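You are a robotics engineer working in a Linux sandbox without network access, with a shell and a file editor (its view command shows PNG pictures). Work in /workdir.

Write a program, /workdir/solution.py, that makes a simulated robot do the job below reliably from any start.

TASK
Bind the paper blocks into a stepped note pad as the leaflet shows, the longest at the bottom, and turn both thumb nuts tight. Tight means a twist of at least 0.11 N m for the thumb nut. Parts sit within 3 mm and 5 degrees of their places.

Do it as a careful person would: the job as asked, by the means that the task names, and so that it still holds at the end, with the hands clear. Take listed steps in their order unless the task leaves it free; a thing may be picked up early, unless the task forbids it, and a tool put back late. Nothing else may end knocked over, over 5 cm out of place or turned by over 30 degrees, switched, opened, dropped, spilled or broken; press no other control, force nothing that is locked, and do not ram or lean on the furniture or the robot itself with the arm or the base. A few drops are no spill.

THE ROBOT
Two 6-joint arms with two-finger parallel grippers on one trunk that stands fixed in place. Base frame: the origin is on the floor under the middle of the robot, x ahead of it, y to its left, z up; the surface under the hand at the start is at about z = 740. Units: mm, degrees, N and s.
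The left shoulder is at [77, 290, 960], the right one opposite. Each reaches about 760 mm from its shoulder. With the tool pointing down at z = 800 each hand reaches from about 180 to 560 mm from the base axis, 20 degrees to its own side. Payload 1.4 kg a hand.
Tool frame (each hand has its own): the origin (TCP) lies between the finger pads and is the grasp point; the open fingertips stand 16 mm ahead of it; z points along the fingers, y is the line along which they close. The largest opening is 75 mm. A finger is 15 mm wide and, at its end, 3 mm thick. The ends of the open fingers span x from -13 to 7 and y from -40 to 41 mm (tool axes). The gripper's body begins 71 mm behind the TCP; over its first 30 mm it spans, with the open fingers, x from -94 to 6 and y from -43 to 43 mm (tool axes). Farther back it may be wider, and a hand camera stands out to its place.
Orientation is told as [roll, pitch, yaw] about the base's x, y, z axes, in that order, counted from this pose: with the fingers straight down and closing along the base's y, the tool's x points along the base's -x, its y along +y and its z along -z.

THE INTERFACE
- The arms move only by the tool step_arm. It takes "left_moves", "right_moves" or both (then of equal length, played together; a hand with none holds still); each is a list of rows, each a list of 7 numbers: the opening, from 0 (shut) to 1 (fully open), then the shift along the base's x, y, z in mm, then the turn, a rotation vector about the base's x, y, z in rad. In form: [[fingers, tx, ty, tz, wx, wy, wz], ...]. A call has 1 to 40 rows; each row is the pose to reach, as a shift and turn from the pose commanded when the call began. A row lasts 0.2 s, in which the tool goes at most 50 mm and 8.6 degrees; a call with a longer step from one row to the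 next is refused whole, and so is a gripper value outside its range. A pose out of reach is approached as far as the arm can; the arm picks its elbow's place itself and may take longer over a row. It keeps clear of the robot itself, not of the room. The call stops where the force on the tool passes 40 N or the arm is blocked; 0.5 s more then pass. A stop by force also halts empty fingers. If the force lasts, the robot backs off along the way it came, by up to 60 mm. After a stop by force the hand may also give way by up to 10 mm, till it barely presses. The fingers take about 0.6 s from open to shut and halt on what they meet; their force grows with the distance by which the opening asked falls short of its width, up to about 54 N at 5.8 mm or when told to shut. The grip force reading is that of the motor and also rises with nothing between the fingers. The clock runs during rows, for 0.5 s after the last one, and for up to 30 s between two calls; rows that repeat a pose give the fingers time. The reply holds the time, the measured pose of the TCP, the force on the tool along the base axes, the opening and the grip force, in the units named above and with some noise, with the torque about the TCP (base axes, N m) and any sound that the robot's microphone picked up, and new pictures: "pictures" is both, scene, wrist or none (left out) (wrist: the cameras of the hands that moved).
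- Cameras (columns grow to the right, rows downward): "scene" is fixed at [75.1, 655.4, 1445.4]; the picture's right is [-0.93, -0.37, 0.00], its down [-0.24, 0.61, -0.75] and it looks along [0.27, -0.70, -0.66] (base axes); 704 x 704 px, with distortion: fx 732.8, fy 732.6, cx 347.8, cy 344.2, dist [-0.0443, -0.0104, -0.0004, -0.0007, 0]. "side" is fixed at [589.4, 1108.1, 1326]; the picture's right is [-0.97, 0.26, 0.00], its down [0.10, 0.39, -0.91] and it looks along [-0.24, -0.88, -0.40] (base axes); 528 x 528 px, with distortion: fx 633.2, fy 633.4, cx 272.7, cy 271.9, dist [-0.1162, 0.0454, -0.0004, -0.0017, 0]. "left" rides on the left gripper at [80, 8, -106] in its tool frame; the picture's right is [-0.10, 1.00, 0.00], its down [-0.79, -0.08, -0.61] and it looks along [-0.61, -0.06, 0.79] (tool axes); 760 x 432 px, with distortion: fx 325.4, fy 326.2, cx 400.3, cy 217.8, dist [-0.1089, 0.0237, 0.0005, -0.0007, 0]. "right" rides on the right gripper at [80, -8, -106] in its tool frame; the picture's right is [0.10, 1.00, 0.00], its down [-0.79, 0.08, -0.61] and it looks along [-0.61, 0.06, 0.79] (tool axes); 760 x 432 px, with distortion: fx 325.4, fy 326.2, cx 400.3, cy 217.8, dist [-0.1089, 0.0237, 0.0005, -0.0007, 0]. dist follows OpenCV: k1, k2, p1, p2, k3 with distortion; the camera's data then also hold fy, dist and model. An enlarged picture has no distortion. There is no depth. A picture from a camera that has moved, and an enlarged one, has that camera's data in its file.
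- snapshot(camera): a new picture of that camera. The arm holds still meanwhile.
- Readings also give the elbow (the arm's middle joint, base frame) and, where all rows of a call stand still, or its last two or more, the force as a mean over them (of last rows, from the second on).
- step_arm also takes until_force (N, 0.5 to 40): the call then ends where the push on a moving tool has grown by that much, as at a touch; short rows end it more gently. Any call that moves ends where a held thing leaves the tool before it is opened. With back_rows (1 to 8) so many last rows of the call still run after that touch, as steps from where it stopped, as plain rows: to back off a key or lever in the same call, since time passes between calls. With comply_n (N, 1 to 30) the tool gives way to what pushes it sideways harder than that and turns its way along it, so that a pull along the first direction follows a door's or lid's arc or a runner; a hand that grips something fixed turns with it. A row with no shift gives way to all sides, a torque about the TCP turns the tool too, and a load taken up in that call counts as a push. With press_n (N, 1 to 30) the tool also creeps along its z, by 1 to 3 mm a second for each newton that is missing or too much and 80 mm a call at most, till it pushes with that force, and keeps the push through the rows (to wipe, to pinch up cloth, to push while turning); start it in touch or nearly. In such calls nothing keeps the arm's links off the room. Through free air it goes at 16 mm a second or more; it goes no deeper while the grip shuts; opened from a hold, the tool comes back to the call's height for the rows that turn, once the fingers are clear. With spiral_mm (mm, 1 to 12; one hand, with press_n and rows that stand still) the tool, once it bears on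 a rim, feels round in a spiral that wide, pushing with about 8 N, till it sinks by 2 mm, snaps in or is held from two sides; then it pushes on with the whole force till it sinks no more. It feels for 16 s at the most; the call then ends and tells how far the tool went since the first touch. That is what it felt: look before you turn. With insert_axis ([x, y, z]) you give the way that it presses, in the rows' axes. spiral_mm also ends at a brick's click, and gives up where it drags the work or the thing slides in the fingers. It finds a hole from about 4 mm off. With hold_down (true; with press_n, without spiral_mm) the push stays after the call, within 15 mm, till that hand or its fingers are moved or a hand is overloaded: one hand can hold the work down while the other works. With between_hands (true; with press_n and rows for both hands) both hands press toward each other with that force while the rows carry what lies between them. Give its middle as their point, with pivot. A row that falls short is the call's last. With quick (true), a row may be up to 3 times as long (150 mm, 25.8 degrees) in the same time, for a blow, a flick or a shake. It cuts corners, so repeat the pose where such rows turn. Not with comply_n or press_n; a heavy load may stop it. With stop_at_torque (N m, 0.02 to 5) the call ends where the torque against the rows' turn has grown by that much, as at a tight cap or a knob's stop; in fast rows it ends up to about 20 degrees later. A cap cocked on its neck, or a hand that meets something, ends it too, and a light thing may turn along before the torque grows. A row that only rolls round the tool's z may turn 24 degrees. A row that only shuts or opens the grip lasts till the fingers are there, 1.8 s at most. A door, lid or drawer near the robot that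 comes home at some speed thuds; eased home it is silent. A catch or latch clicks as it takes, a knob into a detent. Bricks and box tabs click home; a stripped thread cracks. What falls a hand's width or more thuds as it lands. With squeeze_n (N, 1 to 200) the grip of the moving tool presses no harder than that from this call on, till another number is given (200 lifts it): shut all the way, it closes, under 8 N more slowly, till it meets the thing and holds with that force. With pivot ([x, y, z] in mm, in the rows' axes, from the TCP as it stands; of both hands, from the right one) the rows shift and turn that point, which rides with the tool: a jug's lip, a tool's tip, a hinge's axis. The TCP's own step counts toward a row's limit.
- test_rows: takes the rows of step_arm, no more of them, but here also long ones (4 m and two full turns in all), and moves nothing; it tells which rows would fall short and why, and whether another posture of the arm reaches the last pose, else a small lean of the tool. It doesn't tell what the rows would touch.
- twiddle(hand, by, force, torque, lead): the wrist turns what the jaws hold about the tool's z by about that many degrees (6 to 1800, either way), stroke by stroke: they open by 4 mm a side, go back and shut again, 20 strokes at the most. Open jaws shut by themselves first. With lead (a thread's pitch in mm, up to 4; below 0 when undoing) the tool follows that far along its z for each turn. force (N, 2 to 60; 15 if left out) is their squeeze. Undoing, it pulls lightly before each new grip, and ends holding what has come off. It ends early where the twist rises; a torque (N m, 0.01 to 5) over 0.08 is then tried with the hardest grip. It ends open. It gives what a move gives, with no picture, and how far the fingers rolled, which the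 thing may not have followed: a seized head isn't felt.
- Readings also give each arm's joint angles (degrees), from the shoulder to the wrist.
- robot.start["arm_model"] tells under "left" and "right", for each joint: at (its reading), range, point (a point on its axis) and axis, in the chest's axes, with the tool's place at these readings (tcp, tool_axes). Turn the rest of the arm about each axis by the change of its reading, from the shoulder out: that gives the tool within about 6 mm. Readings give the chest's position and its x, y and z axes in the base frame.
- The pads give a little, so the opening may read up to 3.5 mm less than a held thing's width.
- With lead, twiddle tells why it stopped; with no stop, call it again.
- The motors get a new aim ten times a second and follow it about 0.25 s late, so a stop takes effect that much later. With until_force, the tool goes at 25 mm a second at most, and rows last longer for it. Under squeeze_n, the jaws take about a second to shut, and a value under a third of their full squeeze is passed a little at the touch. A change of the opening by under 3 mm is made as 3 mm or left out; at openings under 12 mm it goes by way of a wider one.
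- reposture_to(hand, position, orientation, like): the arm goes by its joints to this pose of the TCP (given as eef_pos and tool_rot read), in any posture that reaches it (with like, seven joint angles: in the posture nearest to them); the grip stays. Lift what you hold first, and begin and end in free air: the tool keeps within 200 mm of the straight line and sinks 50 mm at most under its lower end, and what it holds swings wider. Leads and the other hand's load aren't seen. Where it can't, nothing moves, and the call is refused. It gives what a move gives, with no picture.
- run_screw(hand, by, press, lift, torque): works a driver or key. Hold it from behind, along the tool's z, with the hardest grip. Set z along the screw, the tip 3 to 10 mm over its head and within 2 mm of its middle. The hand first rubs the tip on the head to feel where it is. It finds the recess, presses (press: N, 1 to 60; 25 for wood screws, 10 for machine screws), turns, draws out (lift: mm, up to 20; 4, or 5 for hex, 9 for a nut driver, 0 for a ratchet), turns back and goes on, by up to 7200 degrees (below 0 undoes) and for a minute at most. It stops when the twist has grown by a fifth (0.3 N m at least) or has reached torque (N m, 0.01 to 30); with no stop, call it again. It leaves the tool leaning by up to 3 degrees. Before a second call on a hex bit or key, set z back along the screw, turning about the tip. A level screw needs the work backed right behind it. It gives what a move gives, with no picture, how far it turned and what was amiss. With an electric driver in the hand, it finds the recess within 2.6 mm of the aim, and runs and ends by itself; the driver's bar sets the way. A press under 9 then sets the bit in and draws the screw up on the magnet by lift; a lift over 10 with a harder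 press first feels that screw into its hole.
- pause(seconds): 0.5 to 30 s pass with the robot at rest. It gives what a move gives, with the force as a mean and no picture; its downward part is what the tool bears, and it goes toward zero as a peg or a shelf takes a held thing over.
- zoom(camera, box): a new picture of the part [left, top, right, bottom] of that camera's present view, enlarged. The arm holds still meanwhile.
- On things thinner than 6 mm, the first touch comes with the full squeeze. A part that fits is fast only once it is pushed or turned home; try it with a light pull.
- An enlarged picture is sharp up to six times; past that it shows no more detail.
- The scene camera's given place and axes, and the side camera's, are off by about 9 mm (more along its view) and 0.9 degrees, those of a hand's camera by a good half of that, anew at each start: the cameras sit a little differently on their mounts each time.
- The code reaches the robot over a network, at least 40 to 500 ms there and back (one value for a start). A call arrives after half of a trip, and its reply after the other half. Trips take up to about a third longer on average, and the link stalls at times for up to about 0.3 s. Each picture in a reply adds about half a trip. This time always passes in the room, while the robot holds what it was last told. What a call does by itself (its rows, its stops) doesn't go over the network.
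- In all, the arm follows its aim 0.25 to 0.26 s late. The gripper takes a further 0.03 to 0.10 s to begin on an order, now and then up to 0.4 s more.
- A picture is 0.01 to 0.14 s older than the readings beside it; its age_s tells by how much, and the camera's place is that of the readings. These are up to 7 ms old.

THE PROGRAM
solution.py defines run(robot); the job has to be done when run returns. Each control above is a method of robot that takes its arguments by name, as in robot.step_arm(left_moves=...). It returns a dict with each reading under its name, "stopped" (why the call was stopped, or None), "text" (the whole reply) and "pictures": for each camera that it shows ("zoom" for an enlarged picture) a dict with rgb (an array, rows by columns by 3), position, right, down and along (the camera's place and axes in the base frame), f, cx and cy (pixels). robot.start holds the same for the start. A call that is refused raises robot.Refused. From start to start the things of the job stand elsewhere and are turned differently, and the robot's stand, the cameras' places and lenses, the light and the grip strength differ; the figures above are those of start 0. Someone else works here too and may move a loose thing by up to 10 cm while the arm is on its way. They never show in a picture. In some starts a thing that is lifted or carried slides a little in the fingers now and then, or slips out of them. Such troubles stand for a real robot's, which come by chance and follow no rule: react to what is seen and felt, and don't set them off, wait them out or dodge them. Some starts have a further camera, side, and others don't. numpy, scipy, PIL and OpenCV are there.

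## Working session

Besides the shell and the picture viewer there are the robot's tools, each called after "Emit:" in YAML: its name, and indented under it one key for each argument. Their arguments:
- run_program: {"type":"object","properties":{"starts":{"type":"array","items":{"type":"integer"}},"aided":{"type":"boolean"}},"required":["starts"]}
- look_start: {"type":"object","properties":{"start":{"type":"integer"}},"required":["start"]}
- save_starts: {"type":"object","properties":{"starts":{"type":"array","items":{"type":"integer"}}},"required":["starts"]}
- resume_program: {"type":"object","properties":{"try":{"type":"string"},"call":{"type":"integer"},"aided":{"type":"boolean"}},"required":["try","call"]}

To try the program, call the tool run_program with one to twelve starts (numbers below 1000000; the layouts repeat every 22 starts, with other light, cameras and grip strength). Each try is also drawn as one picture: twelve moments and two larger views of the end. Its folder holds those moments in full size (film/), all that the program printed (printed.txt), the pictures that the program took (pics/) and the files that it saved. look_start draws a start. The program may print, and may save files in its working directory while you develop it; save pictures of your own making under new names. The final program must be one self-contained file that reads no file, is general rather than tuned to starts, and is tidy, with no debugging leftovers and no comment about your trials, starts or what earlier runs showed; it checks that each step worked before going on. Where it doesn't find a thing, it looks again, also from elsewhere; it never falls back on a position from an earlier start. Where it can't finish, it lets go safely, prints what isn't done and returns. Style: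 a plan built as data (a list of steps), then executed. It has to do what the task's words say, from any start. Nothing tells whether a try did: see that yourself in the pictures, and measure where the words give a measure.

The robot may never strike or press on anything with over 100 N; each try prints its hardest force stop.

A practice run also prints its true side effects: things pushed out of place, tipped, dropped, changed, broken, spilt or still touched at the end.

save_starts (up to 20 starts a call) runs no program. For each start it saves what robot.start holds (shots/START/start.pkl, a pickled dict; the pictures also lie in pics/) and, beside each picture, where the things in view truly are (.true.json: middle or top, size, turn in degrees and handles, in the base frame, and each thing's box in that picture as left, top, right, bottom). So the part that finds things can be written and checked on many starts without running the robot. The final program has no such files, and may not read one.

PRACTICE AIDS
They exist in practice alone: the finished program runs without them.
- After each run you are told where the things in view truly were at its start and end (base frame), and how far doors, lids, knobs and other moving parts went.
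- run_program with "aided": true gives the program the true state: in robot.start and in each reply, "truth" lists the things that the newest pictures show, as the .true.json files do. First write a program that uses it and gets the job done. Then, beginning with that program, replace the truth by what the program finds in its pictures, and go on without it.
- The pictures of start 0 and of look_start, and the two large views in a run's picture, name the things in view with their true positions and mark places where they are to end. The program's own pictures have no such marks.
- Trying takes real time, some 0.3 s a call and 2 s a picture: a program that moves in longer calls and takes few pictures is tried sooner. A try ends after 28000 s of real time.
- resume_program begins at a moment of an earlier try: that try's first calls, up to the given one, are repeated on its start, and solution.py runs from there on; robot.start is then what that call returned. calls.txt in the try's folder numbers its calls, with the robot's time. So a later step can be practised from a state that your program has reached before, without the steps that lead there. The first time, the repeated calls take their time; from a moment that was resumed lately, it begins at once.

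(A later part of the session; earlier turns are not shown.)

Emit:
run_program:
  starts: [1]

```text
start 1: the program ran to its end; ended at 228 s after 99 calls; force stops 0; side effects: none; picture: runs/008_start1/film.png
truly, at the start (base frame, mm): purple paper block middle [522.0, 113.0, 755.0], turned -89.0 degrees; blue paper block middle [526.0, -175.0, 755.0], turned -91.0 degrees; teal paper block middle [530.0, -95.0, 755.0], turned -89.0 degrees; green paper block middle [534.0, 196.0, 755.0], turned -91.0 degrees; yellow paper block middle [538.0, -259.0, 755.0], turned -89.0 degrees; orange paper block middle [385.0, 115.0, 755.0], turned -91.0 degrees; red paper block middle [389.0, -176.0, 755.0], turned -89.0 degrees; pink paper block middle [551.0, 287.0, 755.0], turned -91.0 degrees; front cover middle [397.0, 196.0, 755.0], turned -89.0 degrees; binding bar middle [361.0, -16.0, 742.0], turned -143.0 degrees; thumb nut middle [315.0, 48.0, 747.0], turned -88.0 degrees; thumb nut middle [301.0, -56.0, 747.0], turned -61.0 degrees; green tape roll middle [455.0, 400.0, 747.0], turned -90.0 degrees; back board middle [493.0, 10.0, 763.0], turned -90.0 degrees; blue tape roll middle [390.0, 475.0, 747.0], turned -90.0 degrees; red tape roll middle [552.0, 400.0, 747.0], turned -90.0 degrees
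truly, at the end (base frame, mm): purple paper block middle [522.0, 113.0, 755.0], turned -89.0 degrees; blue paper block middle [526.0, -175.0, 755.0], turned -91.0 degrees; teal paper block middle [530.0, -95.0, 755.0], turned -89.0 degrees; green paper block middle [534.0, 196.0, 755.0], turned -91.0 degrees; yellow paper block middle [538.0, -259.0, 755.0], turned -89.0 degrees; orange paper block middle [385.0, 115.0, 755.0], turned -91.0 degrees; red paper block middle [389.0, -176.0, 755.0], turned -89.0 degrees; pink paper block middle [551.0, 287.0, 755.0], turned -91.0 degrees; front cover middle [397.0, 196.0, 755.0], turned -89.0 degrees; binding bar middle [361.0, -16.0, 742.0], turned -143.0 degrees; thumb nut middle [315.0, 48.0, 747.0], turned -88.0 degrees; thumb nut middle [301.0, -56.0, 747.0], turned -61.0 degrees; back board middle [493.0, 10.0, 763.0], turned -90.0 degrees; leaflet middle [691.0, 10.0, 873.0], turned -90.0 degrees; green tape roll middle [455.0, 400.0, 747.0], turned -90.0 degrees; red tape roll middle [552.0, 400.0, 747.0], turned -90.0 degrees
[-0.    0.73  1.02 -1.74 -0.   -0.  ] [ 1.    9.   -0.14 20.33 -0.02 -0.02 -0.01]
creep [ 0.1  -0.1   0.   -0.09  0.   -0.05]
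creep [ 0.1  -0.1   0.   -0.09  0.   -0.05]
creep [ 0.1  -0.2  -0.1  -0.09  0.   -0.05]
A arr mean [-1.23 -0.82 -3.06  0.29  0.16  0.17] std [0.69 0.8  0.41 0.14 0.05 0.17]
A d5 mean [-0.13 -0.8  -3.59  0.01 -0.03  0.06] std [0.59 0.75 0.97 0.14 0.12 0.12]
A d15 mean [ -0.31  -0.64 -13.46   0.03   0.01   0.11] std [0.63 0.95 0.91 0.11 0.08 0.12]
[ 0.    0.72  1.04 -1.76  0.    0.  ] [ 1.    9.52  3.33 49.42 -0.03 -0.02 -0.02]
creep [-0.1  0.  -0.2  0.   0.   0. ]
creep [-0.2  0.1 -0.3  0.   0.   0. ]
creep [-0.2   0.2  -0.5   0.09  0.    0.05]
B arr mean [-0.88 -0.49 -3.7   0.37  0.1   0.18] std [0.8  0.67 0.84 0.17 0.08 0.09]
B d5 mean [-0.29 -0.09 -4.66  0.04  0.01 -0.02] std [0.83 0.57 1.24 0.13 0.16 0.05]
B d15 mean [  0.14  -0.51 -14.44   0.03  -0.03   0.04] std [0.99 0.55 1.18 0.15 0.1  0.05]
[ 0.    0.71  1.04 -1.75  0.    0.  ] [ 1.    9.51 -0.1  38.5  -0.02 -0.02 -0.01]
creep [0.1 0.  0.1 0.  0.  0. ]
creep [ 0.  -0.1  0.   0.   0.  -0.1]
creep [-0.1 -0.1 -0.1 -0.   0.1 -0.1]
C arr mean [-0.98 -1.21 -3.74  0.34  0.36  0.07] std [1.2  1.15 1.29 0.13 0.12 0.18]
C d5 mean [-0.74 -0.14 -5.34  0.17  0.29 -0.02] std [0.8  1.12 1.94 0.15 0.24 0.1 ]
C d15 mean [ -0.26  -1.13 -14.71   0.1    0.22  -0.03] std [1.34 1.54 1.27 0.09 0.1  0.12]
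[ 0.    0.7   1.06 -1.76  0.    0.  ] [ 1.    9.07  1.95 41.58 -0.02 -0.02 -0.01]
creep [ 0.   0.  -0.1 -0.   0.1  0. ]
creep [-0.1 -0.1 -0.2 -0.   0.1  0. ]
creep [-0.2 -0.1 -0.3 -0.   0.1  0. ]
D arr mean [-0.85 -0.1  -3.41  0.28  0.23  0.13] std [0.29 0.63 0.8  0.15 0.1  0.09]
D d5 mean [-0.46  0.19 -4.47  0.05  0.04  0.03] std [0.83 0.85 1.69 0.14 0.14 0.06]
D d15 mean [ -0.36  -0.41 -13.86   0.01   0.01   0.02] std [0.53 1.12 1.31 0.13 0.16 0.06]
```

```bash
cd /workdir; ls; wc -l dev/*.py; cat solution.py
```

```text
dev
pics
runs
shots
solution.py
start0
tab.py
   18 dev/cal1.py
   44 dev/cal2.py
   42 dev/cal3.py
   34 dev/cam.py
   38 dev/coarse.py
   61 dev/edge.py
   11 dev/fr.py
   34 dev/h.py
   23 dev/jig.py
   40 dev/kin.py
   10 dev/mont.py
  355 total
import sys,os,time
sys.path.insert(0,'/workdir/dev')
from h import *
def run(robot):
    s=H(robot); h='left'; st=robot.start
    A=Arm(st['arm_model'][h],np.array(st['chest position']))
    s.to('right',tool((300,-250,950),0,0))
    s.to(h,tool((420,50,880),0,10))
    G=tool((500,10,830),0,28); s.to(h,G); C0=s.cmd[h].copy()
    rng=np.random.default_rng(0)
    band=np.array([.3,.55,.65,.55,.4,.45])
    V={'A':[3,3,2,1.2,.6,.2,0,0],'B':[4,4,3,2,1.5,1,.7,.4,.2,0,0],'C':[3,3,0,0],'D':[3,3,2.5,2,1.6,1.3,1,.8,.6,.45,.3,.2,.1,0,0]}
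    for name,amp in V.items():
        E=[]; E2=[]; E3=[]; t0=time.time()
        for k in range(7):
            G=T(C0[:3,:3],C0[:3,3]+rng.uniform(-3,3,3))
            q0=np.array(s.r[h+'_joint angles'])[A.J]; q,_=A.ik(G,q0); F=A.fk(q)
            q2,_=A.ik(T(p=(0,0,-10))@G,q); sg=np.where(q2-q>-.03,1,-1)
            d=err(G,s.cmd[h])
            rows=[np.r_[1,d+err(A.fk(q-a*band*sg),F)] for a in amp]
            rows=[np.r_[1,rows[0][1:]/2]]+rows
            s.rows(h,rows,tag='w'+name,pictures='wrist'); P1=pose(s.r,h)
            E.append(show(err(s.cmd[h],pose(s.r,h))))
            if k==0:
                print(q2-q,rows[1])
                for j in range(3):
                    s.r=robot.pause(seconds=3); print('creep',show(err(pose(s.r,h),P1)))
                P1=pose(s.r,h)
            s.by(h,[0,0,-5,0,0,0],v=1.25); E2.append(show(err(pose(s.r,h),P1)))
            s.by(h,[0,0,-10,0,0,0],v=2.5); E3.append(show(err(pose(s.r,h),P1)))
        for n,e in (('arr',E),('d5',E2),('d15',E3)): print(name,n,'mean',np.mean(e,0),'std',np.std(e,0))
    s.save()
```

```bash
cd /workdir/dev; cat kin.py h.py cam.py
```

```text
import numpy as np, pickle
from scipy.spatial.transform import Rotation as Rot
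from scipy.optimize import least_squares
R0=np.diag([-1.,1.,-1.])
def rv(v): return Rot.from_rotvec(v).as_matrix()
def T(R=np.eye(3),p=(0,0,0)):
    M=np.eye(4); M[:3,:3]=R; M[:3,3]=p; return M
class Arm:
    J=[0,1,3,4,5,6]
    def __init__(s,m,chest):
        s.at=np.array(m['at'])[s.J]; s.rng=np.array(m['range'])[s.J]
        s.pt=np.array(m['point'])[s.J]+chest; s.ax=np.array(m['axis'])[s.J]; s.ax/=np.linalg.norm(s.ax,axis=1)[:,None]
        s.M=T(Rot.from_matrix(np.array(m['tool_axes']).T).as_matrix(),np.array(m['tcp'])+chest)
    def fk(s,q):
        A=np.eye(4)
        for i in range(6):
            R=rv(s.ax[i]*np.radians(q[i]-s.at[i])); A=A@T(R,s.pt[i]-R@s.pt[i])
        return A@s.M
    def ik(s,G,q0=None):
        def f(q):
            A=s.fk(q); return np.r_[A[:3,3]-G[:3,3],200*Rot.from_matrix(A[:3,:3]@G[:3,:3].T).as_rotvec()]
        r=least_squares(f,s.at if q0 is None else q0,bounds=(s.rng[:,0],s.rng[:,1]))
        return r.x,np.linalg.norm(r.fun)
def tool(p,yaw,tilt):
    return T(rv([0,0,np.radians(yaw)])@rv([0,-np.radians(tilt),0])@R0,p)
if __name__=='__main__':
    st=pickle.load(open('shots/0/start.pkl','rb'))
    A={h:Arm(st['arm_model'][h],np.array(st['chest position'])) for h in('left','right')}
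    np.set_printoptions(precision=1,suppress=True,linewidth=150)
    print(np.linalg.norm(np.diff(A['left'].pt,axis=0),axis=1))
    for b in [(443,10,0),(493,10,0),(493,-40,0),(493,-90,0),(462,-306,-45),(543,60,0),(543,10,0)]:
        c,s_=np.cos(np.radians(b[2])),np.sin(np.radians(b[2]))
        for h in A:
            out=[]
            for u in (0,20,40,62):
                for t in range(0,70,2):
                    q,e=A[h].ik(tool((b[0]+u*c,b[1]+u*s_,790),b[2],t))
                    if e<0.5 and q[2]>30: break
                out.append(t)
            print(b,h,out,q)
import numpy as np, pickle, time, os
from scipy.spatial.transform import Rotation as Rot
from kin import *
np.set_printoptions(precision=2,suppress=True,linewidth=170)
def pose(r,h):
    return T(Rot.from_euler('xyz',r[h+'_tool_rot'],degrees=True).as_matrix()@R0,r[h+'_eef_pos'])
def err(G,A): return np.r_[G[:3,3]-A[:3,3],Rot.from_matrix(G[:3,:3]@A[:3,:3].T).as_rotvec()]
def show(e): return np.r_[e[:3],np.degrees(e[3:])]
class H:
    def __init__(s,robot):
        s.robot=robot; s.r=robot.start; s.log=[]; s.grip={'left':1.,'right':1.}
        s.cmd={h:pose(s.r,h) for h in s.grip}
        s.keep('start',s.r)
    def keep(s,tag,r):
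        s.log.append((tag,r,{h:c.copy() for h,c in s.cmd.items()}))
    def save(s): pickle.dump(s.log,open('log.pkl','wb'))
    def rows(s,h,rows,tag='',**k):
        k.setdefault('pictures','none')
        s.r=s.robot.step_arm(**{h+'_moves':[list(map(float,x)) for x in rows]},**k)
        d=np.array(rows[-1][1:]); C=s.cmd[h]; s.cmd[h]=T(rv(d[3:])@C[:3,:3],C[:3,3]+d[:3])
        s.keep(tag,s.r); 
        if s.r['stopped']: print('STOP',s.r['stopped'])
        return s.r
    def by(s,h,d,v=30,w=6,hold=1,**k):
        d=np.array(d,float); n=int(max(1,np.ceil(np.linalg.norm(d[:3])/v),np.ceil(np.degrees(np.linalg.norm(d[3:]))/w)))
        return s.rows(h,[np.r_[s.grip[h],d*min(1,(i+1)/n)] for i in range(n+hold)],**k)
    def to(s,h,G,it=1,**k):
        for i in range(it):
            s.by(h,err(G,pose(s.r,h)),**k)
        return show(err(G,pose(s.r,h)))
    def snap(s,c,tag=''):
        r=s.robot.snapshot(camera=c); s.keep(tag,{**s.r,**r}); return r['pictures'][c]
    def zoom(s,c,box,tag=''):
        r=s.robot.zoom(camera=c,box=[int(b) for b in box]); s.keep(tag,{**s.r,**r}); return r['pictures']['zoom']
import numpy as np, cv2
from kin import *
class Pic:
    def __init__(s,d):
        s.rgb=d['rgb']; s.K=np.array([d['f'],d.get('fy',d['f']),d['cx'],d['cy']],float)
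        s.dist=np.array(d.get('dist',np.zeros(5)),float)
        R=Rot.from_matrix(np.array([d['right'],d['down'],d['along']]).T).as_matrix()
        s.read=T(R,d['position']); s.pose=s.read.copy()
    def proj(s,P,pose=None):
        C=s.pose if pose is None else pose
        d=(np.asarray(P,float)-C[:3,3])@C[:3,:3]
        z=np.maximum(d[...,2],1e-3); x=d[...,0]/z; y=d[...,1]/z
        k1,k2,p1,p2,k3=s.dist; r2=np.minimum(x*x+y*y,3.0); g=1+r2*(k1+r2*(k2+r2*k3))
        xd=x*g+2*p1*x*y+p2*(r2+2*x*x); yd=y*g+p1*(r2+2*y*y)+2*p2*x*y
        return np.stack([xd*s.K[0]+s.K[2],yd*s.K[1]+s.K[3]],-1)
    def ray(s,px):
        px=np.asarray(px,float); K=np.array([[s.K[0],0,s.K[2]],[0,s.K[1],s.K[3]],[0,0,1]])
        n=cv2.undistortPointsIter(px.reshape(-1,1,2),K,s.dist,None,None,(3,30,1e-9)).reshape(px.shape)
        return np.concatenate([n,np.ones(px.shape[:-1]+(1,))],-1)@s.pose[:3,:3].T
    def hit(s,px,z):
        d=s.ray(px); o=s.pose[:3,3]; return o+d*((z-o[2])/d[...,2])[...,None]
    def ortho(s,u0,u1,v0,v1,z,res):
        U,V=np.meshgrid(np.arange(u1,u0,-res),np.arange(v1,v0,-res),indexing='ij')
        p=s.proj(np.stack([U,V,np.full_like(U,z,dtype=float)],-1)).astype(np.float32)
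        return cv2.remap(s.rgb,p[...,0],p[...,1],cv2.INTER_LINEAR)
def gridmark(im,u1,v1,res,step=20):
    im=np.ascontiguousarray(im)
    for u in range(-400,400,step):
        r=int(round((u1-u)/res))
        if 0<=r<im.shape[0]: cv2.line(im,(0,r),(8,r),(255,255,0),1); cv2.putText(im,str(u),(10,r+4),0,0.35,(255,255,0),1)
    for v in range(-700,700,step):
        c=int(round((v1-v)/res))
        if 0<=c<im.shape[1]: cv2.line(im,(c,0),(c,8),(255,255,0),1); cv2.putText(im,str(v),(c-10,20),0,0.35,(255,255,0),1)
    return im
```

```bash
cd /workdir/dev; cat edge.py jig.py coarse.py cal3.py; python3 -c "
import pickle; print(pickle.load(open('par.pkl','rb')))"
```

```text
from cam import *
def seg(a,b,step,n=None,trim=1.0):
    a,b=np.array(a,float),np.array(b,float); L=np.linalg.norm(b-a); d=(b-a)/L
    n=n or max(1,int(round(L/step))); t=trim+(L-2*trim)*(np.arange(n)+.5)/n
    return np.c_[a+t[:,None]*d,np.tile(d,(n,1))]
def circle(c,r,n):
    a=np.arange(n)*2*np.pi/n
    return np.c_[c[0]+r*np.cos(a),c[1]+r*np.sin(a),np.full(n,c[2]),-np.sin(a),np.cos(a),np.zeros(n)]
def box_edges(b,step,ns=None):
    u0,u1,v0,v1,z0,z1=b; c=[(u0,v0),(u1,v0),(u1,v1),(u0,v1)]; out=[]
    for i in range(4):
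        n=None if ns is None else ns[i%2]
        for z in (z1,z0): out.append(seg((*c[i],z),(*c[(i+1)%4],z),step,n))
    return np.vstack(out)
def hidden(P,eye,boxes):
    B=np.array(boxes,float); lo=B[:,0::2]+.15; hi=B[:,1::2]-.15
    d=(eye-P); d=np.where(abs(d)<1e-6,1e-6,d)[:,None]
    t0=(lo-P[:,None])/d; t1=(hi-P[:,None])/d
    a=np.minimum(t0,t1).max(2); b=np.maximum(t0,t1).min(2)
    return ((a<b)&(b>0)&(a<1)).any(1)
def prep(pic,blur=0.7):
    if not hasattr(pic,'img'): pic.img=cv2.GaussianBlur(np.log(pic.rgb.astype(np.float32)+20),(0,0),blur)
    return pic.img
def profiles(pic,E,pose,reach,ridge,along=2):
    p=pic.proj(E[:,:3],pose); t=pic.proj(E[:,:3]+.1*E[:,3:6],pose)-p; t/=np.linalg.norm(t,axis=1)[:,None]+1e-9
    n=np.c_[-t[:,1],t[:,0]]; s=np.arange(-reach-2,reach+2.01,.5); img=prep(pic); acc=0
    for k in range(-along,along+1):
        q=(p[:,None]+k*t[:,None]+s[None,:,None]*n[:,None]).astype(np.float32)
        acc=acc+cv2.remap(img,q[...,0],q[...,1],cv2.INTER_CUBIC,borderMode=cv2.BORDER_REPLICATE)
    acc/=2*along+1
    g=np.linalg.norm(acc[:,5:-3]-acc[:,3:-5],axis=2)
    m=acc.sum(2); r=np.maximum(0,np.minimum(m[:,4:-4]-m[:,8:],m[:,4:-4]-m[:,:-8]))
    r2=np.maximum(0,2*m[:,4:-4]-m[:,8:]-m[:,:-8])*(r>0)*.3
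    g=np.where(ridge[:,None],r2,g); s=s[4:-4]
    a,b,c=g[:,:-2],g[:,1:-1],g[:,2:]
    pk=(b>a)&(b>=c); off=s[1:-1]+.25*(a-c)/np.where(pk,a-2*b+c,-1)*pk
    w=pk*b**2/(b**2+.08**2)*(b>.03)
    return p,n,off,w
def twist(x): return T(rv(x[3:]),x[:3])
def fitpose(pic,E,ridge,pose,sig=(6,4,3,2,1.5,1,.7,.7),prior=(20,20,20,.05,.05,.05)):
    p0=pose.copy(); h,w_=pic.rgb.shape[:2]
    for sg in sig:
        px=pic.proj(E[:,:3],pose); z=(E[:,:3]-pose[:3,3])@pose[:3,2]
        ok=(z>20)&(px[:,0]>4)&(px[:,0]<w_-4)&(px[:,1]>4)&(px[:,1]<h-4)
        if hasattr(pic,'mask'): ok[ok]=pic.mask[px[ok,1].astype(int),px[ok,0].astype(int)]>0
        e=E[ok]; p,n,off,w=profiles(pic,e,pose,int(np.ceil(2.5*sg))+1,ridge[ok])
        eps=np.array([.1,.1,.1,.001,.001,.001])
        J=np.stack([((pic.proj(e[:,:3],pose@twist(np.eye(6)[k]*eps[k]))-p)*n).sum(1)/eps[k] for k in range(6)],1)
        x=np.zeros(6); D=np.linalg.inv(p0)@pose; x0=np.r_[D[:3,3],Rot.from_matrix(D[:3,:3]).as_rotvec()]; Pi=np.diag(1/np.array(prior)**2)
        for it in range(6):
            k=w*np.exp(-.5*((off-(J@x)[:,None])/sg)**2); m=k.sum(1); y=(k*off).sum(1)/(m+1e-9); W=m/(m+.15)
            Hh=(J.T*W)@J/(sg**2*4)+Pi; x=np.linalg.solve(Hh,(J.T*W)@y/(sg**2*4)-Pi@x0)
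        pose=pose@twist(x)
    return pose,dict(ok=ok,J=J,y=y-J@x,W=W,n=n,p=p,H=Hh)
def draw(pic,E,pose,info=None,sc=2):
    im=cv2.resize(pic.rgb[...,::-1],None,fx=sc,fy=sc,interpolation=cv2.INTER_CUBIC)
    e=E if info is None else E[info['ok']]
    for i,p in enumerate(pic.proj(e[:,:3],pose)):
        c=(0,255,0) if info is None or info['W'][i]>.5 else (0,0,255)
        if abs(p).max()<5000: cv2.circle(im,(int(round((p[0]+.5)*sc-.5)),int(round((p[1]+.5)*sc-.5))),1,c,-1)
    return im
from edge import *
PAR=dict(mu0=-183,mu1=107,mv=330,gu=-8.4,gv=14.8,ru0=-143,ru1=80,rv0=68,rv1=304,rz=4,r0=73.5,r1=19,r2=-74,r3=-89,r4=-128,rw=3,rh=14,
 bl=72,bw=30,bz=8,c0=30.5,c1=41.5,cl=40,cz=7.5,e0=72.5,e1=83.5,el=20,tu=-203,mz=0.6,pu=59,pv=20,pz=46,pr=2.5,pt=1.5)
def jig(a,eye):
    B=[]; E=[]
    def box(b,ns): B.append(b); E.append(box_edges(b,0,ns))
    for s in (1,-1):
        v=sorted((s*a['rv0'],s*a['rv1']))
        box((a['ru0'],a['ru1'],*v,0,a['rz']),(40,40))
        for k in range(5): box((a['r%d'%k]-a['rw'],a['r%d'%k]+a['rw'],*v,a['rz'],a['rh']),(2,25))
        box((-a['cl'],a['cl'],*sorted((s*a['c0'],s*a['c1'])),0,a['cz']),(20,3))
        box((*sorted((s*a['e0'],s*a['e1'])),-a['el'],a['el'],0,a['cz']),(3,10))
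        E.append(circle((a['pu'],s*a['pv'],a['pz']),a['pt'],6))
        c=np.array([a['pu'],s*a['pv'],0]); d=np.cross(eye-c,[0,0,1]); d/=np.linalg.norm(d)
        for t in (1,-1): E.append(seg(c+t*a['pr']*d+[0,0,10],c+t*a['pr']*d+[0,0,38],0,8))
    box((-a['bl'],a['bl'],-a['bw'],a['bw'],0,a['bz']),(40,16))
    c=[(a['mu0'],-a['mv']),(a['mu1'],-a['mv']),(a['mu1'],a['mv']),(a['mu0'],a['mv'])]
    for i in range(4): E.append(seg((*c[i],a['mz']),(*c[(i+1)%4],a['mz']),0,[40,80][i%2]))
    E.append(seg((a['tu'],-400,0),(a['tu'],400,0),0,80))
    n=sum(map(len,E))
    for k in range(-3,3): E.append(seg((a['gu']+50*k,-315,a['mz']),(a['gu']+50*k,315,a['mz']),0,100))
    for k in range(-6,7): E.append(seg((-167,a['gv']+50*k,a['mz']),(93,a['gv']+50*k,a['mz']),0,45))
    E=np.vstack(E); return E,np.arange(len(E))>=n,B
from jig import *
from scipy.optimize import minimize
def labels():
    U,V=np.meshgrid(np.arange(-198,100,6.),np.arange(-345,346,6.)); U=U.ravel(); V=V.ravel()
    mat=(U>-182)&(abs(V)<330); rack=(U>-141)&(U<80)&(abs(V)>69)&(abs(V)<305)
    brd=((abs(U)<72)&(abs(V)<30))|((abs(U)<40)&(abs(V)<42))|((abs(U)<84)&(abs(V)<20))
    wood=~mat|rack|brd
    keep=~((U>60)&(abs(V)>69))
    return np.c_[U,V,np.where(rack|brd,6,0)][keep],wood[keep]*1.
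LP,LW=labels()
def warm(rgb):
    a=cv2.GaussianBlur(rgb.astype(np.float32),(0,0),1)+8
    return ((a.max(2)-a.min(2))/a.max(2)).clip(0,.5)*.0+np.clip(np.maximum((a[...,0]-a[...,2])/(a[...,0]+a[...,2]),(a.max(2)-a.min(2))/a.max(2)-.45),-.2,.25)
def handmask(pic):
    m=np.full(pic.rgb.shape[:2],255,np.uint8)
    cv2.fillPoly(m,[np.array([(120,432),(130,335),(290,160),(330,160),(335,335),(465,335),(465,160),(510,160),(670,335),(680,432)])],0)
    return m
def coarse(pic,pose):
    W=warm(pic.rgb); h,w=W.shape; m=(pic.mask>0).astype(np.float32) if hasattr(pic,'mask') else np.ones_like(W)
    def mk(sg):
        b=cv2.GaussianBlur(W*m,(0,0),sg)/(cv2.GaussianBlur(m,(0,0),sg)+1e-3); return np.dstack([b,m])
    def score(img,P):
        p=pic.proj(LP,P).astype(np.float32); s=cv2.remap(img,p[None,:,0],p[None,:,1],cv2.INTER_LINEAR)[0]
        k=s[:,1]*((LP-P[:3,3])@P[:3,2]>20); k=k/np.maximum(np.linalg.norm(LP-P[:3,3],axis=1),1)**2; k/=k.sum()+1e-12
        a=s[:,0]-k@s[:,0]; b=LW-k@LW
        return (k@(a*b))/np.sqrt((k@(a*a))*(k@(b*b))+1e-12)
    img=mk(5); g=np.radians(np.arange(-8,8.1,2))
    cands=[pose@twist(np.r_[0,0,0,a,b,c]) for a in g for b in g for c in g[2:7]]
    best=max(cands,key=lambda P:score(img,P))
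    for sg in (4,2):
        img=mk(sg); sc=np.array([4,4,4,.012,.012,.012]); b0=best
        r=minimize(lambda x:-score(img,b0@twist(x*sc))+2e-4*x@x,np.zeros(6),method='Powell',options=dict(xtol=.05,ftol=1e-3))
        best=b0@twist(r.x*sc)
    return best,-r.fun
def locate(p,pose,par=PAR,sig=(4,3,2,1.5,1,.7,.7)):
    E,rg,B=jig(par,pose[:3,3]); v=~hidden(E[:,:3],pose[:3,3],B)
    pose,info=fitpose(p,E[v],rg[v],pose,sig=sig); info['idx']=np.flatnonzero(v)[info['ok']]; info['E']=E[v]
    return pose,info
import sys; sys.path.insert(0,'dev')
from coarse import *; from mont import *; from h import *
D=pickle.load(open('dev/cal.pkl','rb')); par=pickle.load(open('dev/par.pkl','rb'))
def chain(A,q):
    M=np.eye(4); ax=[];pt=[]
    for i in range(6):
        ax.append(M[:3,:3]@A.ax[i]); pt.append((M@np.r_[A.pt[i],1])[:3])
        R=rv(A.ax[i]*np.radians(q[i]-A.at[i])); M=M@T(R,A.pt[i]-R@A.pt[i])
    return np.array(ax),np.array(pt),M@A.M
def design(A,q,Tt):
    ax,pt,M=chain(A,q); p=M[:3,3]; R=M[:3,:3]
    col=lambda a,o:np.r_[np.cross(a,p-o),a]*np.pi/180
    Jq=np.stack([col(ax[i],pt[i]) for i in range(6)],1)
    body=p+R@[-44,0,-110]
    tau=np.array([np.cross(body-pt[i],[0,0,-1])@ax[i] for i in range(6)])/200
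    base=np.c_[np.eye(6)[:,:3],np.stack([col(a,pt[0]) for a in np.eye(3)],1)]
    mount=np.c_[np.vstack([R,np.zeros((3,3))]),np.stack([col(a,p+R@[80,0,-106]) for a in R.T],1)]
    X=np.c_[Jq,(Jq*tau)[:,1:5],base,mount]
    pr=np.r_[[2.]*6,[1.]*4,[5.]*3,[.3]*3,[4.]*3,[.5]*3]
    return X,pr,Jq
for key in sorted({(d['run'],d['h']) for d in D}):
    S=[d for d in D if (d['run'],d['h'])==key]; h=key[1]
    A=Arm(S[0]['start']['arm_model'][h],np.array(S[0]['start']['chest position']))
    for i,d in enumerate(S):
        d['q']=np.array(d['r'][h+'_joint angles'])[A.J]; d['T']=pose(d['r'],h); d['X'],pr,d['Jq']=design(A,d['q'],d['T'])
        d['p']=Pic(d['pic']); d['p'].mask=handmask(d['p']); d['C']=np.linalg.inv(d['T'])@d['p'].read
        d['good']=(i in (0,1,2,3,8,13,15)) if len(S)==16 else i<2
    print(key,'fk err',np.abs([show(err(A.fk(d['q']),d['T'])) for d in S]).max(0))
    Wt=np.r_[[1]*3,[1/np.radians(.3)]*3]
    for rnd in range(3):
        G=[d for d in S if d['good']]
        for d in G: d['e']=err(d['J']@d['pose']@np.linalg.inv(d['C']),d['T'])
        X=np.vstack([d['X']*Wt[:,None] for d in G]); y=np.concatenate([d['e']*Wt for d in G])
        th=np.linalg.solve(X.T@X+np.diag(1/pr**2),X.T@y)
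        for i,d in enumerate(S):
            e=d['X']@th; Tp=T(rv(e[3:])@d['T'][:3,:3],d['T'][:3,3]+e[:3])
            P=np.linalg.inv(d['J'])@Tp@d['C']
            P,info=locate(d['p'],P,par,sig=(6,4,4,3,2,2,1.5,1,.7,.7)); d['pose']=P; d['good']=True
            d['res']=err(d['J']@P@np.linalg.inv(d['C']),Tp); d['w']=info['W'].mean()
    print(th)
    if key[0]!='006_start21':
      for d in S: print(f"{d['w']:.2f}",show(d['res']),np.linalg.lstsq(d['Jq'],d['res'])[0],d['q'])
{'mu0': np.float64(-182.9382025623319), 'mu1': np.float64(105.10650779742873), 'mv': np.float64(329.7201880116562), 'gu': np.float64(-8.423091095650685), 'gv': np.float64(14.815647945927262), 'ru0': np.float64(-143.03164532852136), 'ru1': np.float64(79.84481499916656), 'rv0': np.float64(68.0476751920037), 'rv1': np.float64(304.011504235369), 'rz': np.float64(3.775918245882739), 'r0': np.float64(71.8523920489376), 'r1': np.float64(18.966598778549347), 'r2': np.float64(-74.0949536693997), 'r3': np.float64(-89.05008630003759), 'r4': np.float64(-128.06797089270418), 'rw': np.float64(2.9417016005780026), 'rh': np.float64(13.708696135487436), 'bl': np.float64(72.0542418453023), 'bw': np.float64(30.05420048234019), 'bz': np.float64(7.745859432005677), 'c0': np.float64(30.415696772261565), 'c1': np.float64(41.53367812889461), 'cl': np.float64(39.99152644546712), 'cz': np.float64(7.332729349688736), 'e0': np.float64(72.37051389915116), 'e1': np.float64(83.54941021666815), 'el': np.float64(19.966075894207762), 'tu': np.float64(-202.86047219018565), 'mz': 0.6, 'pu': np.float64(58.95281571995823), 'pv': np.float64(19.978022642246923), 'pz': np.float64(45.72730143846498), 'pr': np.float64(2.223110138642903), 'pt': np.float64(1.541859955033132)}
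```

View /workdir/start0/pics/000_scene.png

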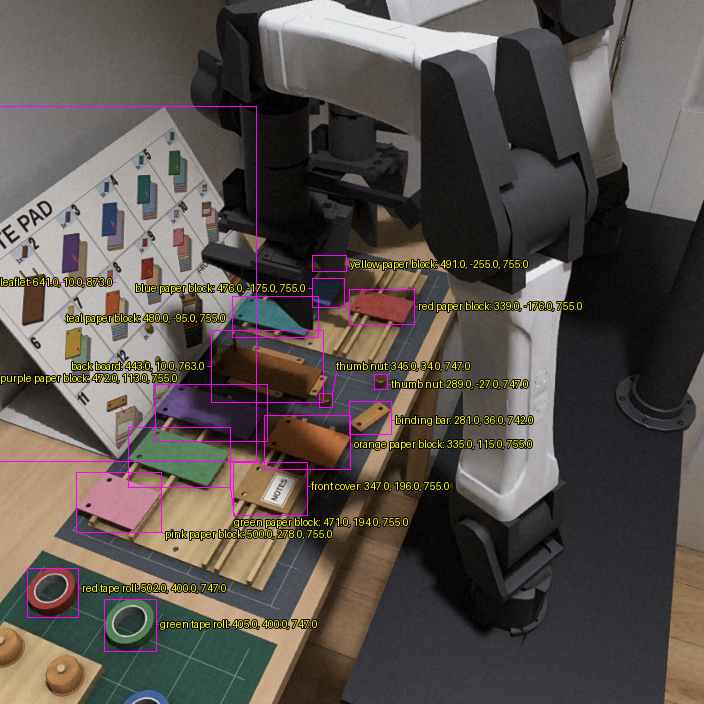

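View /workdir/start0/pics/000_left.png

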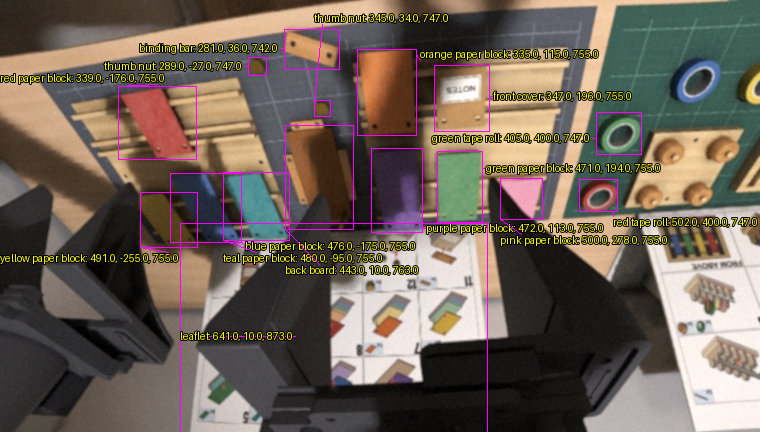

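View /workdir/start0/pics/000_side.png

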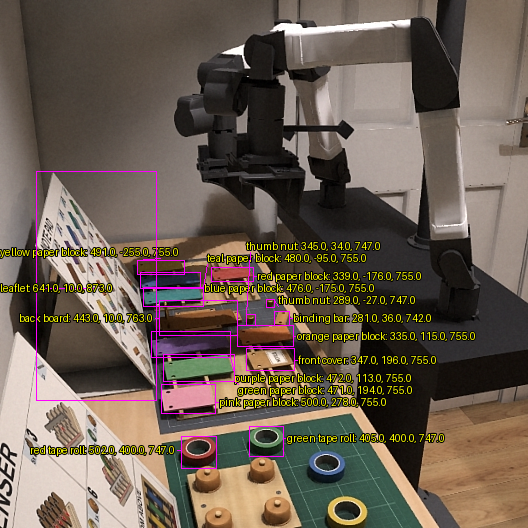

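```bash
cd /workdir; cat shots/1/pics/*scene.true.json | head -c 5000; ls shots/1/pics; cat tab.py; cat dev/mont.py dev/fr.py; python3 -c "
import pickle
s=pickle.load(open('shots/1/start.pkl','rb')); print(s.keys()); print(s['arm_model']['left']); print(s['text'])"
```

```text
{"time_s": 0.0, "things": [{"name": "purple paper block", "centre": [522.0, 113.0, 755.0], "size": [56.0, 134.0, 3.0], "yaw": -89.0, "tilt": 0, "foot_top_z": [754.0, 757.0], "box": [427, 379, 508, 489]}, {"name": "blue paper block", "centre": [526.0, -175.0, 755.0], "size": [56.0, 126.0, 3.0], "yaw": -91.0, "tilt": 0, "foot_top_z": [754.0, 757.0], "box": [228, 470, 303, 578]}, {"name": "teal paper block", "centre": [530.0, -95.0, 755.0], "size": [56.0, 118.0, 3.0], "yaw": -89.0, "tilt": 0, "foot_top_z": [754.0, 757.0], "box": [286, 452, 362, 553]}, {"name": "green paper block", "centre": [534.0, 196.0, 755.0], "size": [56.0, 110.0, 3.0], "yaw": -91.0, "tilt": 0, "foot_top_z": [754.0, 757.0], "box": [491, 372, 564, 464]}, {"name": "yellow paper block", "centre": [538.0, -259.0, 755.0], "size": [56.0, 102.0, 3.0], "yaw": -89.0, "tilt": 0, "foot_top_z": [754.0, 757.0], "box": [175, 512, 244, 604]}, {"name": "orange paper block", "centre": [385.0, 115.0, 755.0], "size": [56.0, 94.0, 3.0], "yaw": -91.0, "tilt": 0, "foot_top_z": [754.0, 757.0], "box": [393, 301, 458, 380]}, {"name": "red paper block", "centre": [389.0, -176.0, 755.0], "size": [56.0, 86.0, 3.0], "yaw": -89.0, "tilt": 0, "foot_top_z": [754.0, 757.0], "box": [196, 393, 258, 465]}, {"name": "pink paper block", "centre": [551.0, 287.0, 755.0], "size": [56.0, 78.0, 3.0], "yaw": -91.0, "tilt": 0, "foot_top_z": [754.0, 757.0], "box": [563, 368, 626, 438]}, {"name": "front cover", "centre": [397.0, 196.0, 755.0], "size": [56.0, 70.0, 2.0], "yaw":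 -89.0, "tilt": 0, "foot_top_z": [754.0, 756.0], "box": [454, 298, 513, 356]}, {"name": "binding bar", "centre": [361.0, -16.0, 742.0], "size": [56.0, 22.0, 5.0], "yaw": -143.0, "tilt": 0, "foot_top_z": [740.0, 745.0], "box": [308, 345, 352, 380]}, {"name": "thumb nut", "centre": [315.0, 48.0, 747.0], "size": [16.0, 16.0, 15.0], "yaw": -88.0, "tilt": 0, "foot_top_z": [740.0, 755.0], "box": [354, 307, 366, 320]}, {"name": "thumb nut", "centre": [301.0, -56.0, 747.0], "size": [16.0, 16.0, 15.0], "yaw": -61.0, "tilt": 0, "foot_top_z": [740.0, 755.0], "box": [280, 327, 292, 340]}, {"name": "green tape roll", "centre": [455.0, 400.0, 747.0], "size": [48.0, 48.0, 15.0], "yaw": -90.0, "tilt": 0, "foot_top_z": [740.0, 755.0], "box": [615, 289, 654, 326]}, {"name": "back board", "centre": [493.0, 10.0, 763.0], "size": [60.0, 144.0, 46.0], "yaw": -90.0, "tilt": 0, "foot_top_z": [740.0, 786.0], "box": [344, 387, 429, 504]}, {"name": "blue tape roll", "centre": [390.0, 475.0, 747.0], "size": [48.0, 48.0, 15.0], "yaw": -90.0, "tilt": 0, "foot_top_z": [740.0, 755.0], "box": [642, 227, 680, 263]}, {"name": "red tape roll", "centre": [552.0, 400.0, 747.0], "size": [48.0, 48.0, 15.0], "yaw": -90.0, "tilt": 0, "foot_top_z": [740.0, 755.0], "box": [648, 353, 687, 389]}]}000_left.json
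000_left.png
000_left.true.json
000_right.json
000_right.png
000_right.true.json
000_scene.json
000_scene.png
000_scene.true.json
000_side.json
000_side.png
000_side.true.json
import json,glob,pickle,sys
for s in range(22):
    th={}
    try: st=pickle.load(open(f'shots/{s}/start.pkl','rb'))
    except: continue
    for f in glob.glob(f'shots/{s}/pics/*.true.json'):
        for t in json.load(open(f))['things']:
            th[(t['name'],tuple(t['centre']))]=t
    print('== start',s,list(st['pictures']),st['left_eef_pos'],st['right_eef_pos'],st['chest position'])
    print('   '+'; '.join(f"{t['name'].replace(' paper block','')} {t['centre'][0]:.0f},{t['centre'][1]:.0f},{t['centre'][2]:.0f} L{t['size'][1]:.0f} y{t['yaw']:.0f}" for t in sorted(th.values(),key=lambda t:-t['size'][1])))
import cv2,sys,numpy as np
def mont(ims,cols=2,out='/workdir/pics/z.png',scale=1.0):
    ims=[cv2.imread(f) if isinstance(f,str) else f for f in ims]
    if scale!=1: ims=[cv2.resize(i,None,fx=scale,fy=scale,interpolation=cv2.INTER_AREA) for i in ims]
    h=max(i.shape[0] for i in ims); w=max(i.shape[1] for i in ims)
    rows=-(-len(ims)//cols); M=np.zeros((rows*h,cols*w,3),np.uint8)
    for k,i in enumerate(ims): M[k//cols*h:k//cols*h+i.shape[0],k%cols*w:k%cols*w+i.shape[1]]=i if i.ndim==3 else i[...,None]
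    cv2.imwrite(out,M)
if __name__=='__main__':
    d=sys.argv[1]; mont([f'{d}/pics/{n}.png' for n in sys.argv[2:]])
import sys; sys.path.insert(0,'dev')
from h import *
for run,h in (('005_start1','left'),('006_start8','right')):
    L=pickle.load(open(f'runs/{run}/log.pkl','rb')); st=L[0][1]
    A=Arm(st['arm_model'][h],np.array(st['chest position'])); qp=None; n=0
    for t,r,c in L:
        if t not in('','small'): continue
        q0=np.array(r[h+'_joint angles'])[A.J]
        q,_=A.ik(pose(r,h),q0); qc,_=A.ik(c[h],q0)
        if qp is not None and abs(qc-qcp).max()>1e-3 and (run=='005_start1' or n<10): print(t,'cmd-q',qc-q,' dq',q-qp); n+=1
        qp=q; qcp=qc
dict_keys(['stopped', 'text', 'time', 'left_eef_pos', 'left_tool_rot', 'left_wrist_force', 'left_torque', 'left_opening', 'left_finger_force', 'left_joint angles', 'left_elbow', 'right_eef_pos', 'right_tool_rot', 'right_wrist_force', 'right_torque', 'right_opening', 'right_finger_force', 'right_joint angles', 'right_elbow', 'chest position', 'chest axes', 'pictures', 'arm_model'])
{'at': [15.87, 13.2, 0.0, 95.63, 71.4, 90.34, 15.87], 'range': [[-148.0, 173.0], [-88.0, 118.0], [0.0, 0.0], [2.0, 175.0], [-88.0, 88.0], [2.0, 178.0], [-118.0, 118.0]], 'point': [[60.0, 300.0, -40.9], [79.2, 294.5, 0.0], [79.2, 294.5, 0.0], [137.2, 278.0, 257.0], [378.9, 209.3, 234.7], [416.6, 198.6, 160.6], [378.5, 209.7, 125.4]], 'axis': [[0.0, 0.0, -1.0], [0.2734, 0.9619, 0.0], [0.0, 0.0, 0.0], [0.2734, 0.9619, 0.0], [0.2734, 0.9619, 0.0], [0.9619, -0.2734, -0.0041], [0.0024, -0.0069, 1.0]], 'slides': [False, False, False, False, False, False, False], 'tcp': [334.2, 210.6, -5.5], 'tool_axes': [[-1.0, 0.0, 0.0024], [0.0, 1.0, 0.0069], [-0.0024, 0.0069, -1.0]]}
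time: 0.0
left_eef_pos: [333.9, 210.5, 954.4]
left_tool_rot: [0.4, 0.1, 0.0]
left_wrist_force: [0.5, 0.0, 0.0]
left_torque: [-0.01, 0.01, 0.02]
left_opening: 75.0
left_finger_force: 0.1
left_joint angles: [15.9, 13.2, 0.0, 95.6, 71.4, 90.3, 15.9]
left_elbow: [137.2, 277.9, 1217.0]
right_eef_pos: [308.0, -130.6, 954.8]
right_tool_rot: [0.5, -0.2, -0.1]
right_wrist_force: [-0.3, -0.1, 0.0]
right_torque: [-0.01, -0.04, -0.01]
right_opening: 75.0
right_finger_force: 0.2
right_joint angles: [30.0, 14.1, 0.0, 94.4, 71.1, 89.7, 30.0]
right_elbow: [133.0, -258.0, 1215.8]
chest position: [-0.0, -0.0, 959.8]
chest axes: [[1.0, 0.0, 0.0], [0.0, 1.0, 0.0], [0.0, 0.0, 1.0]]
```

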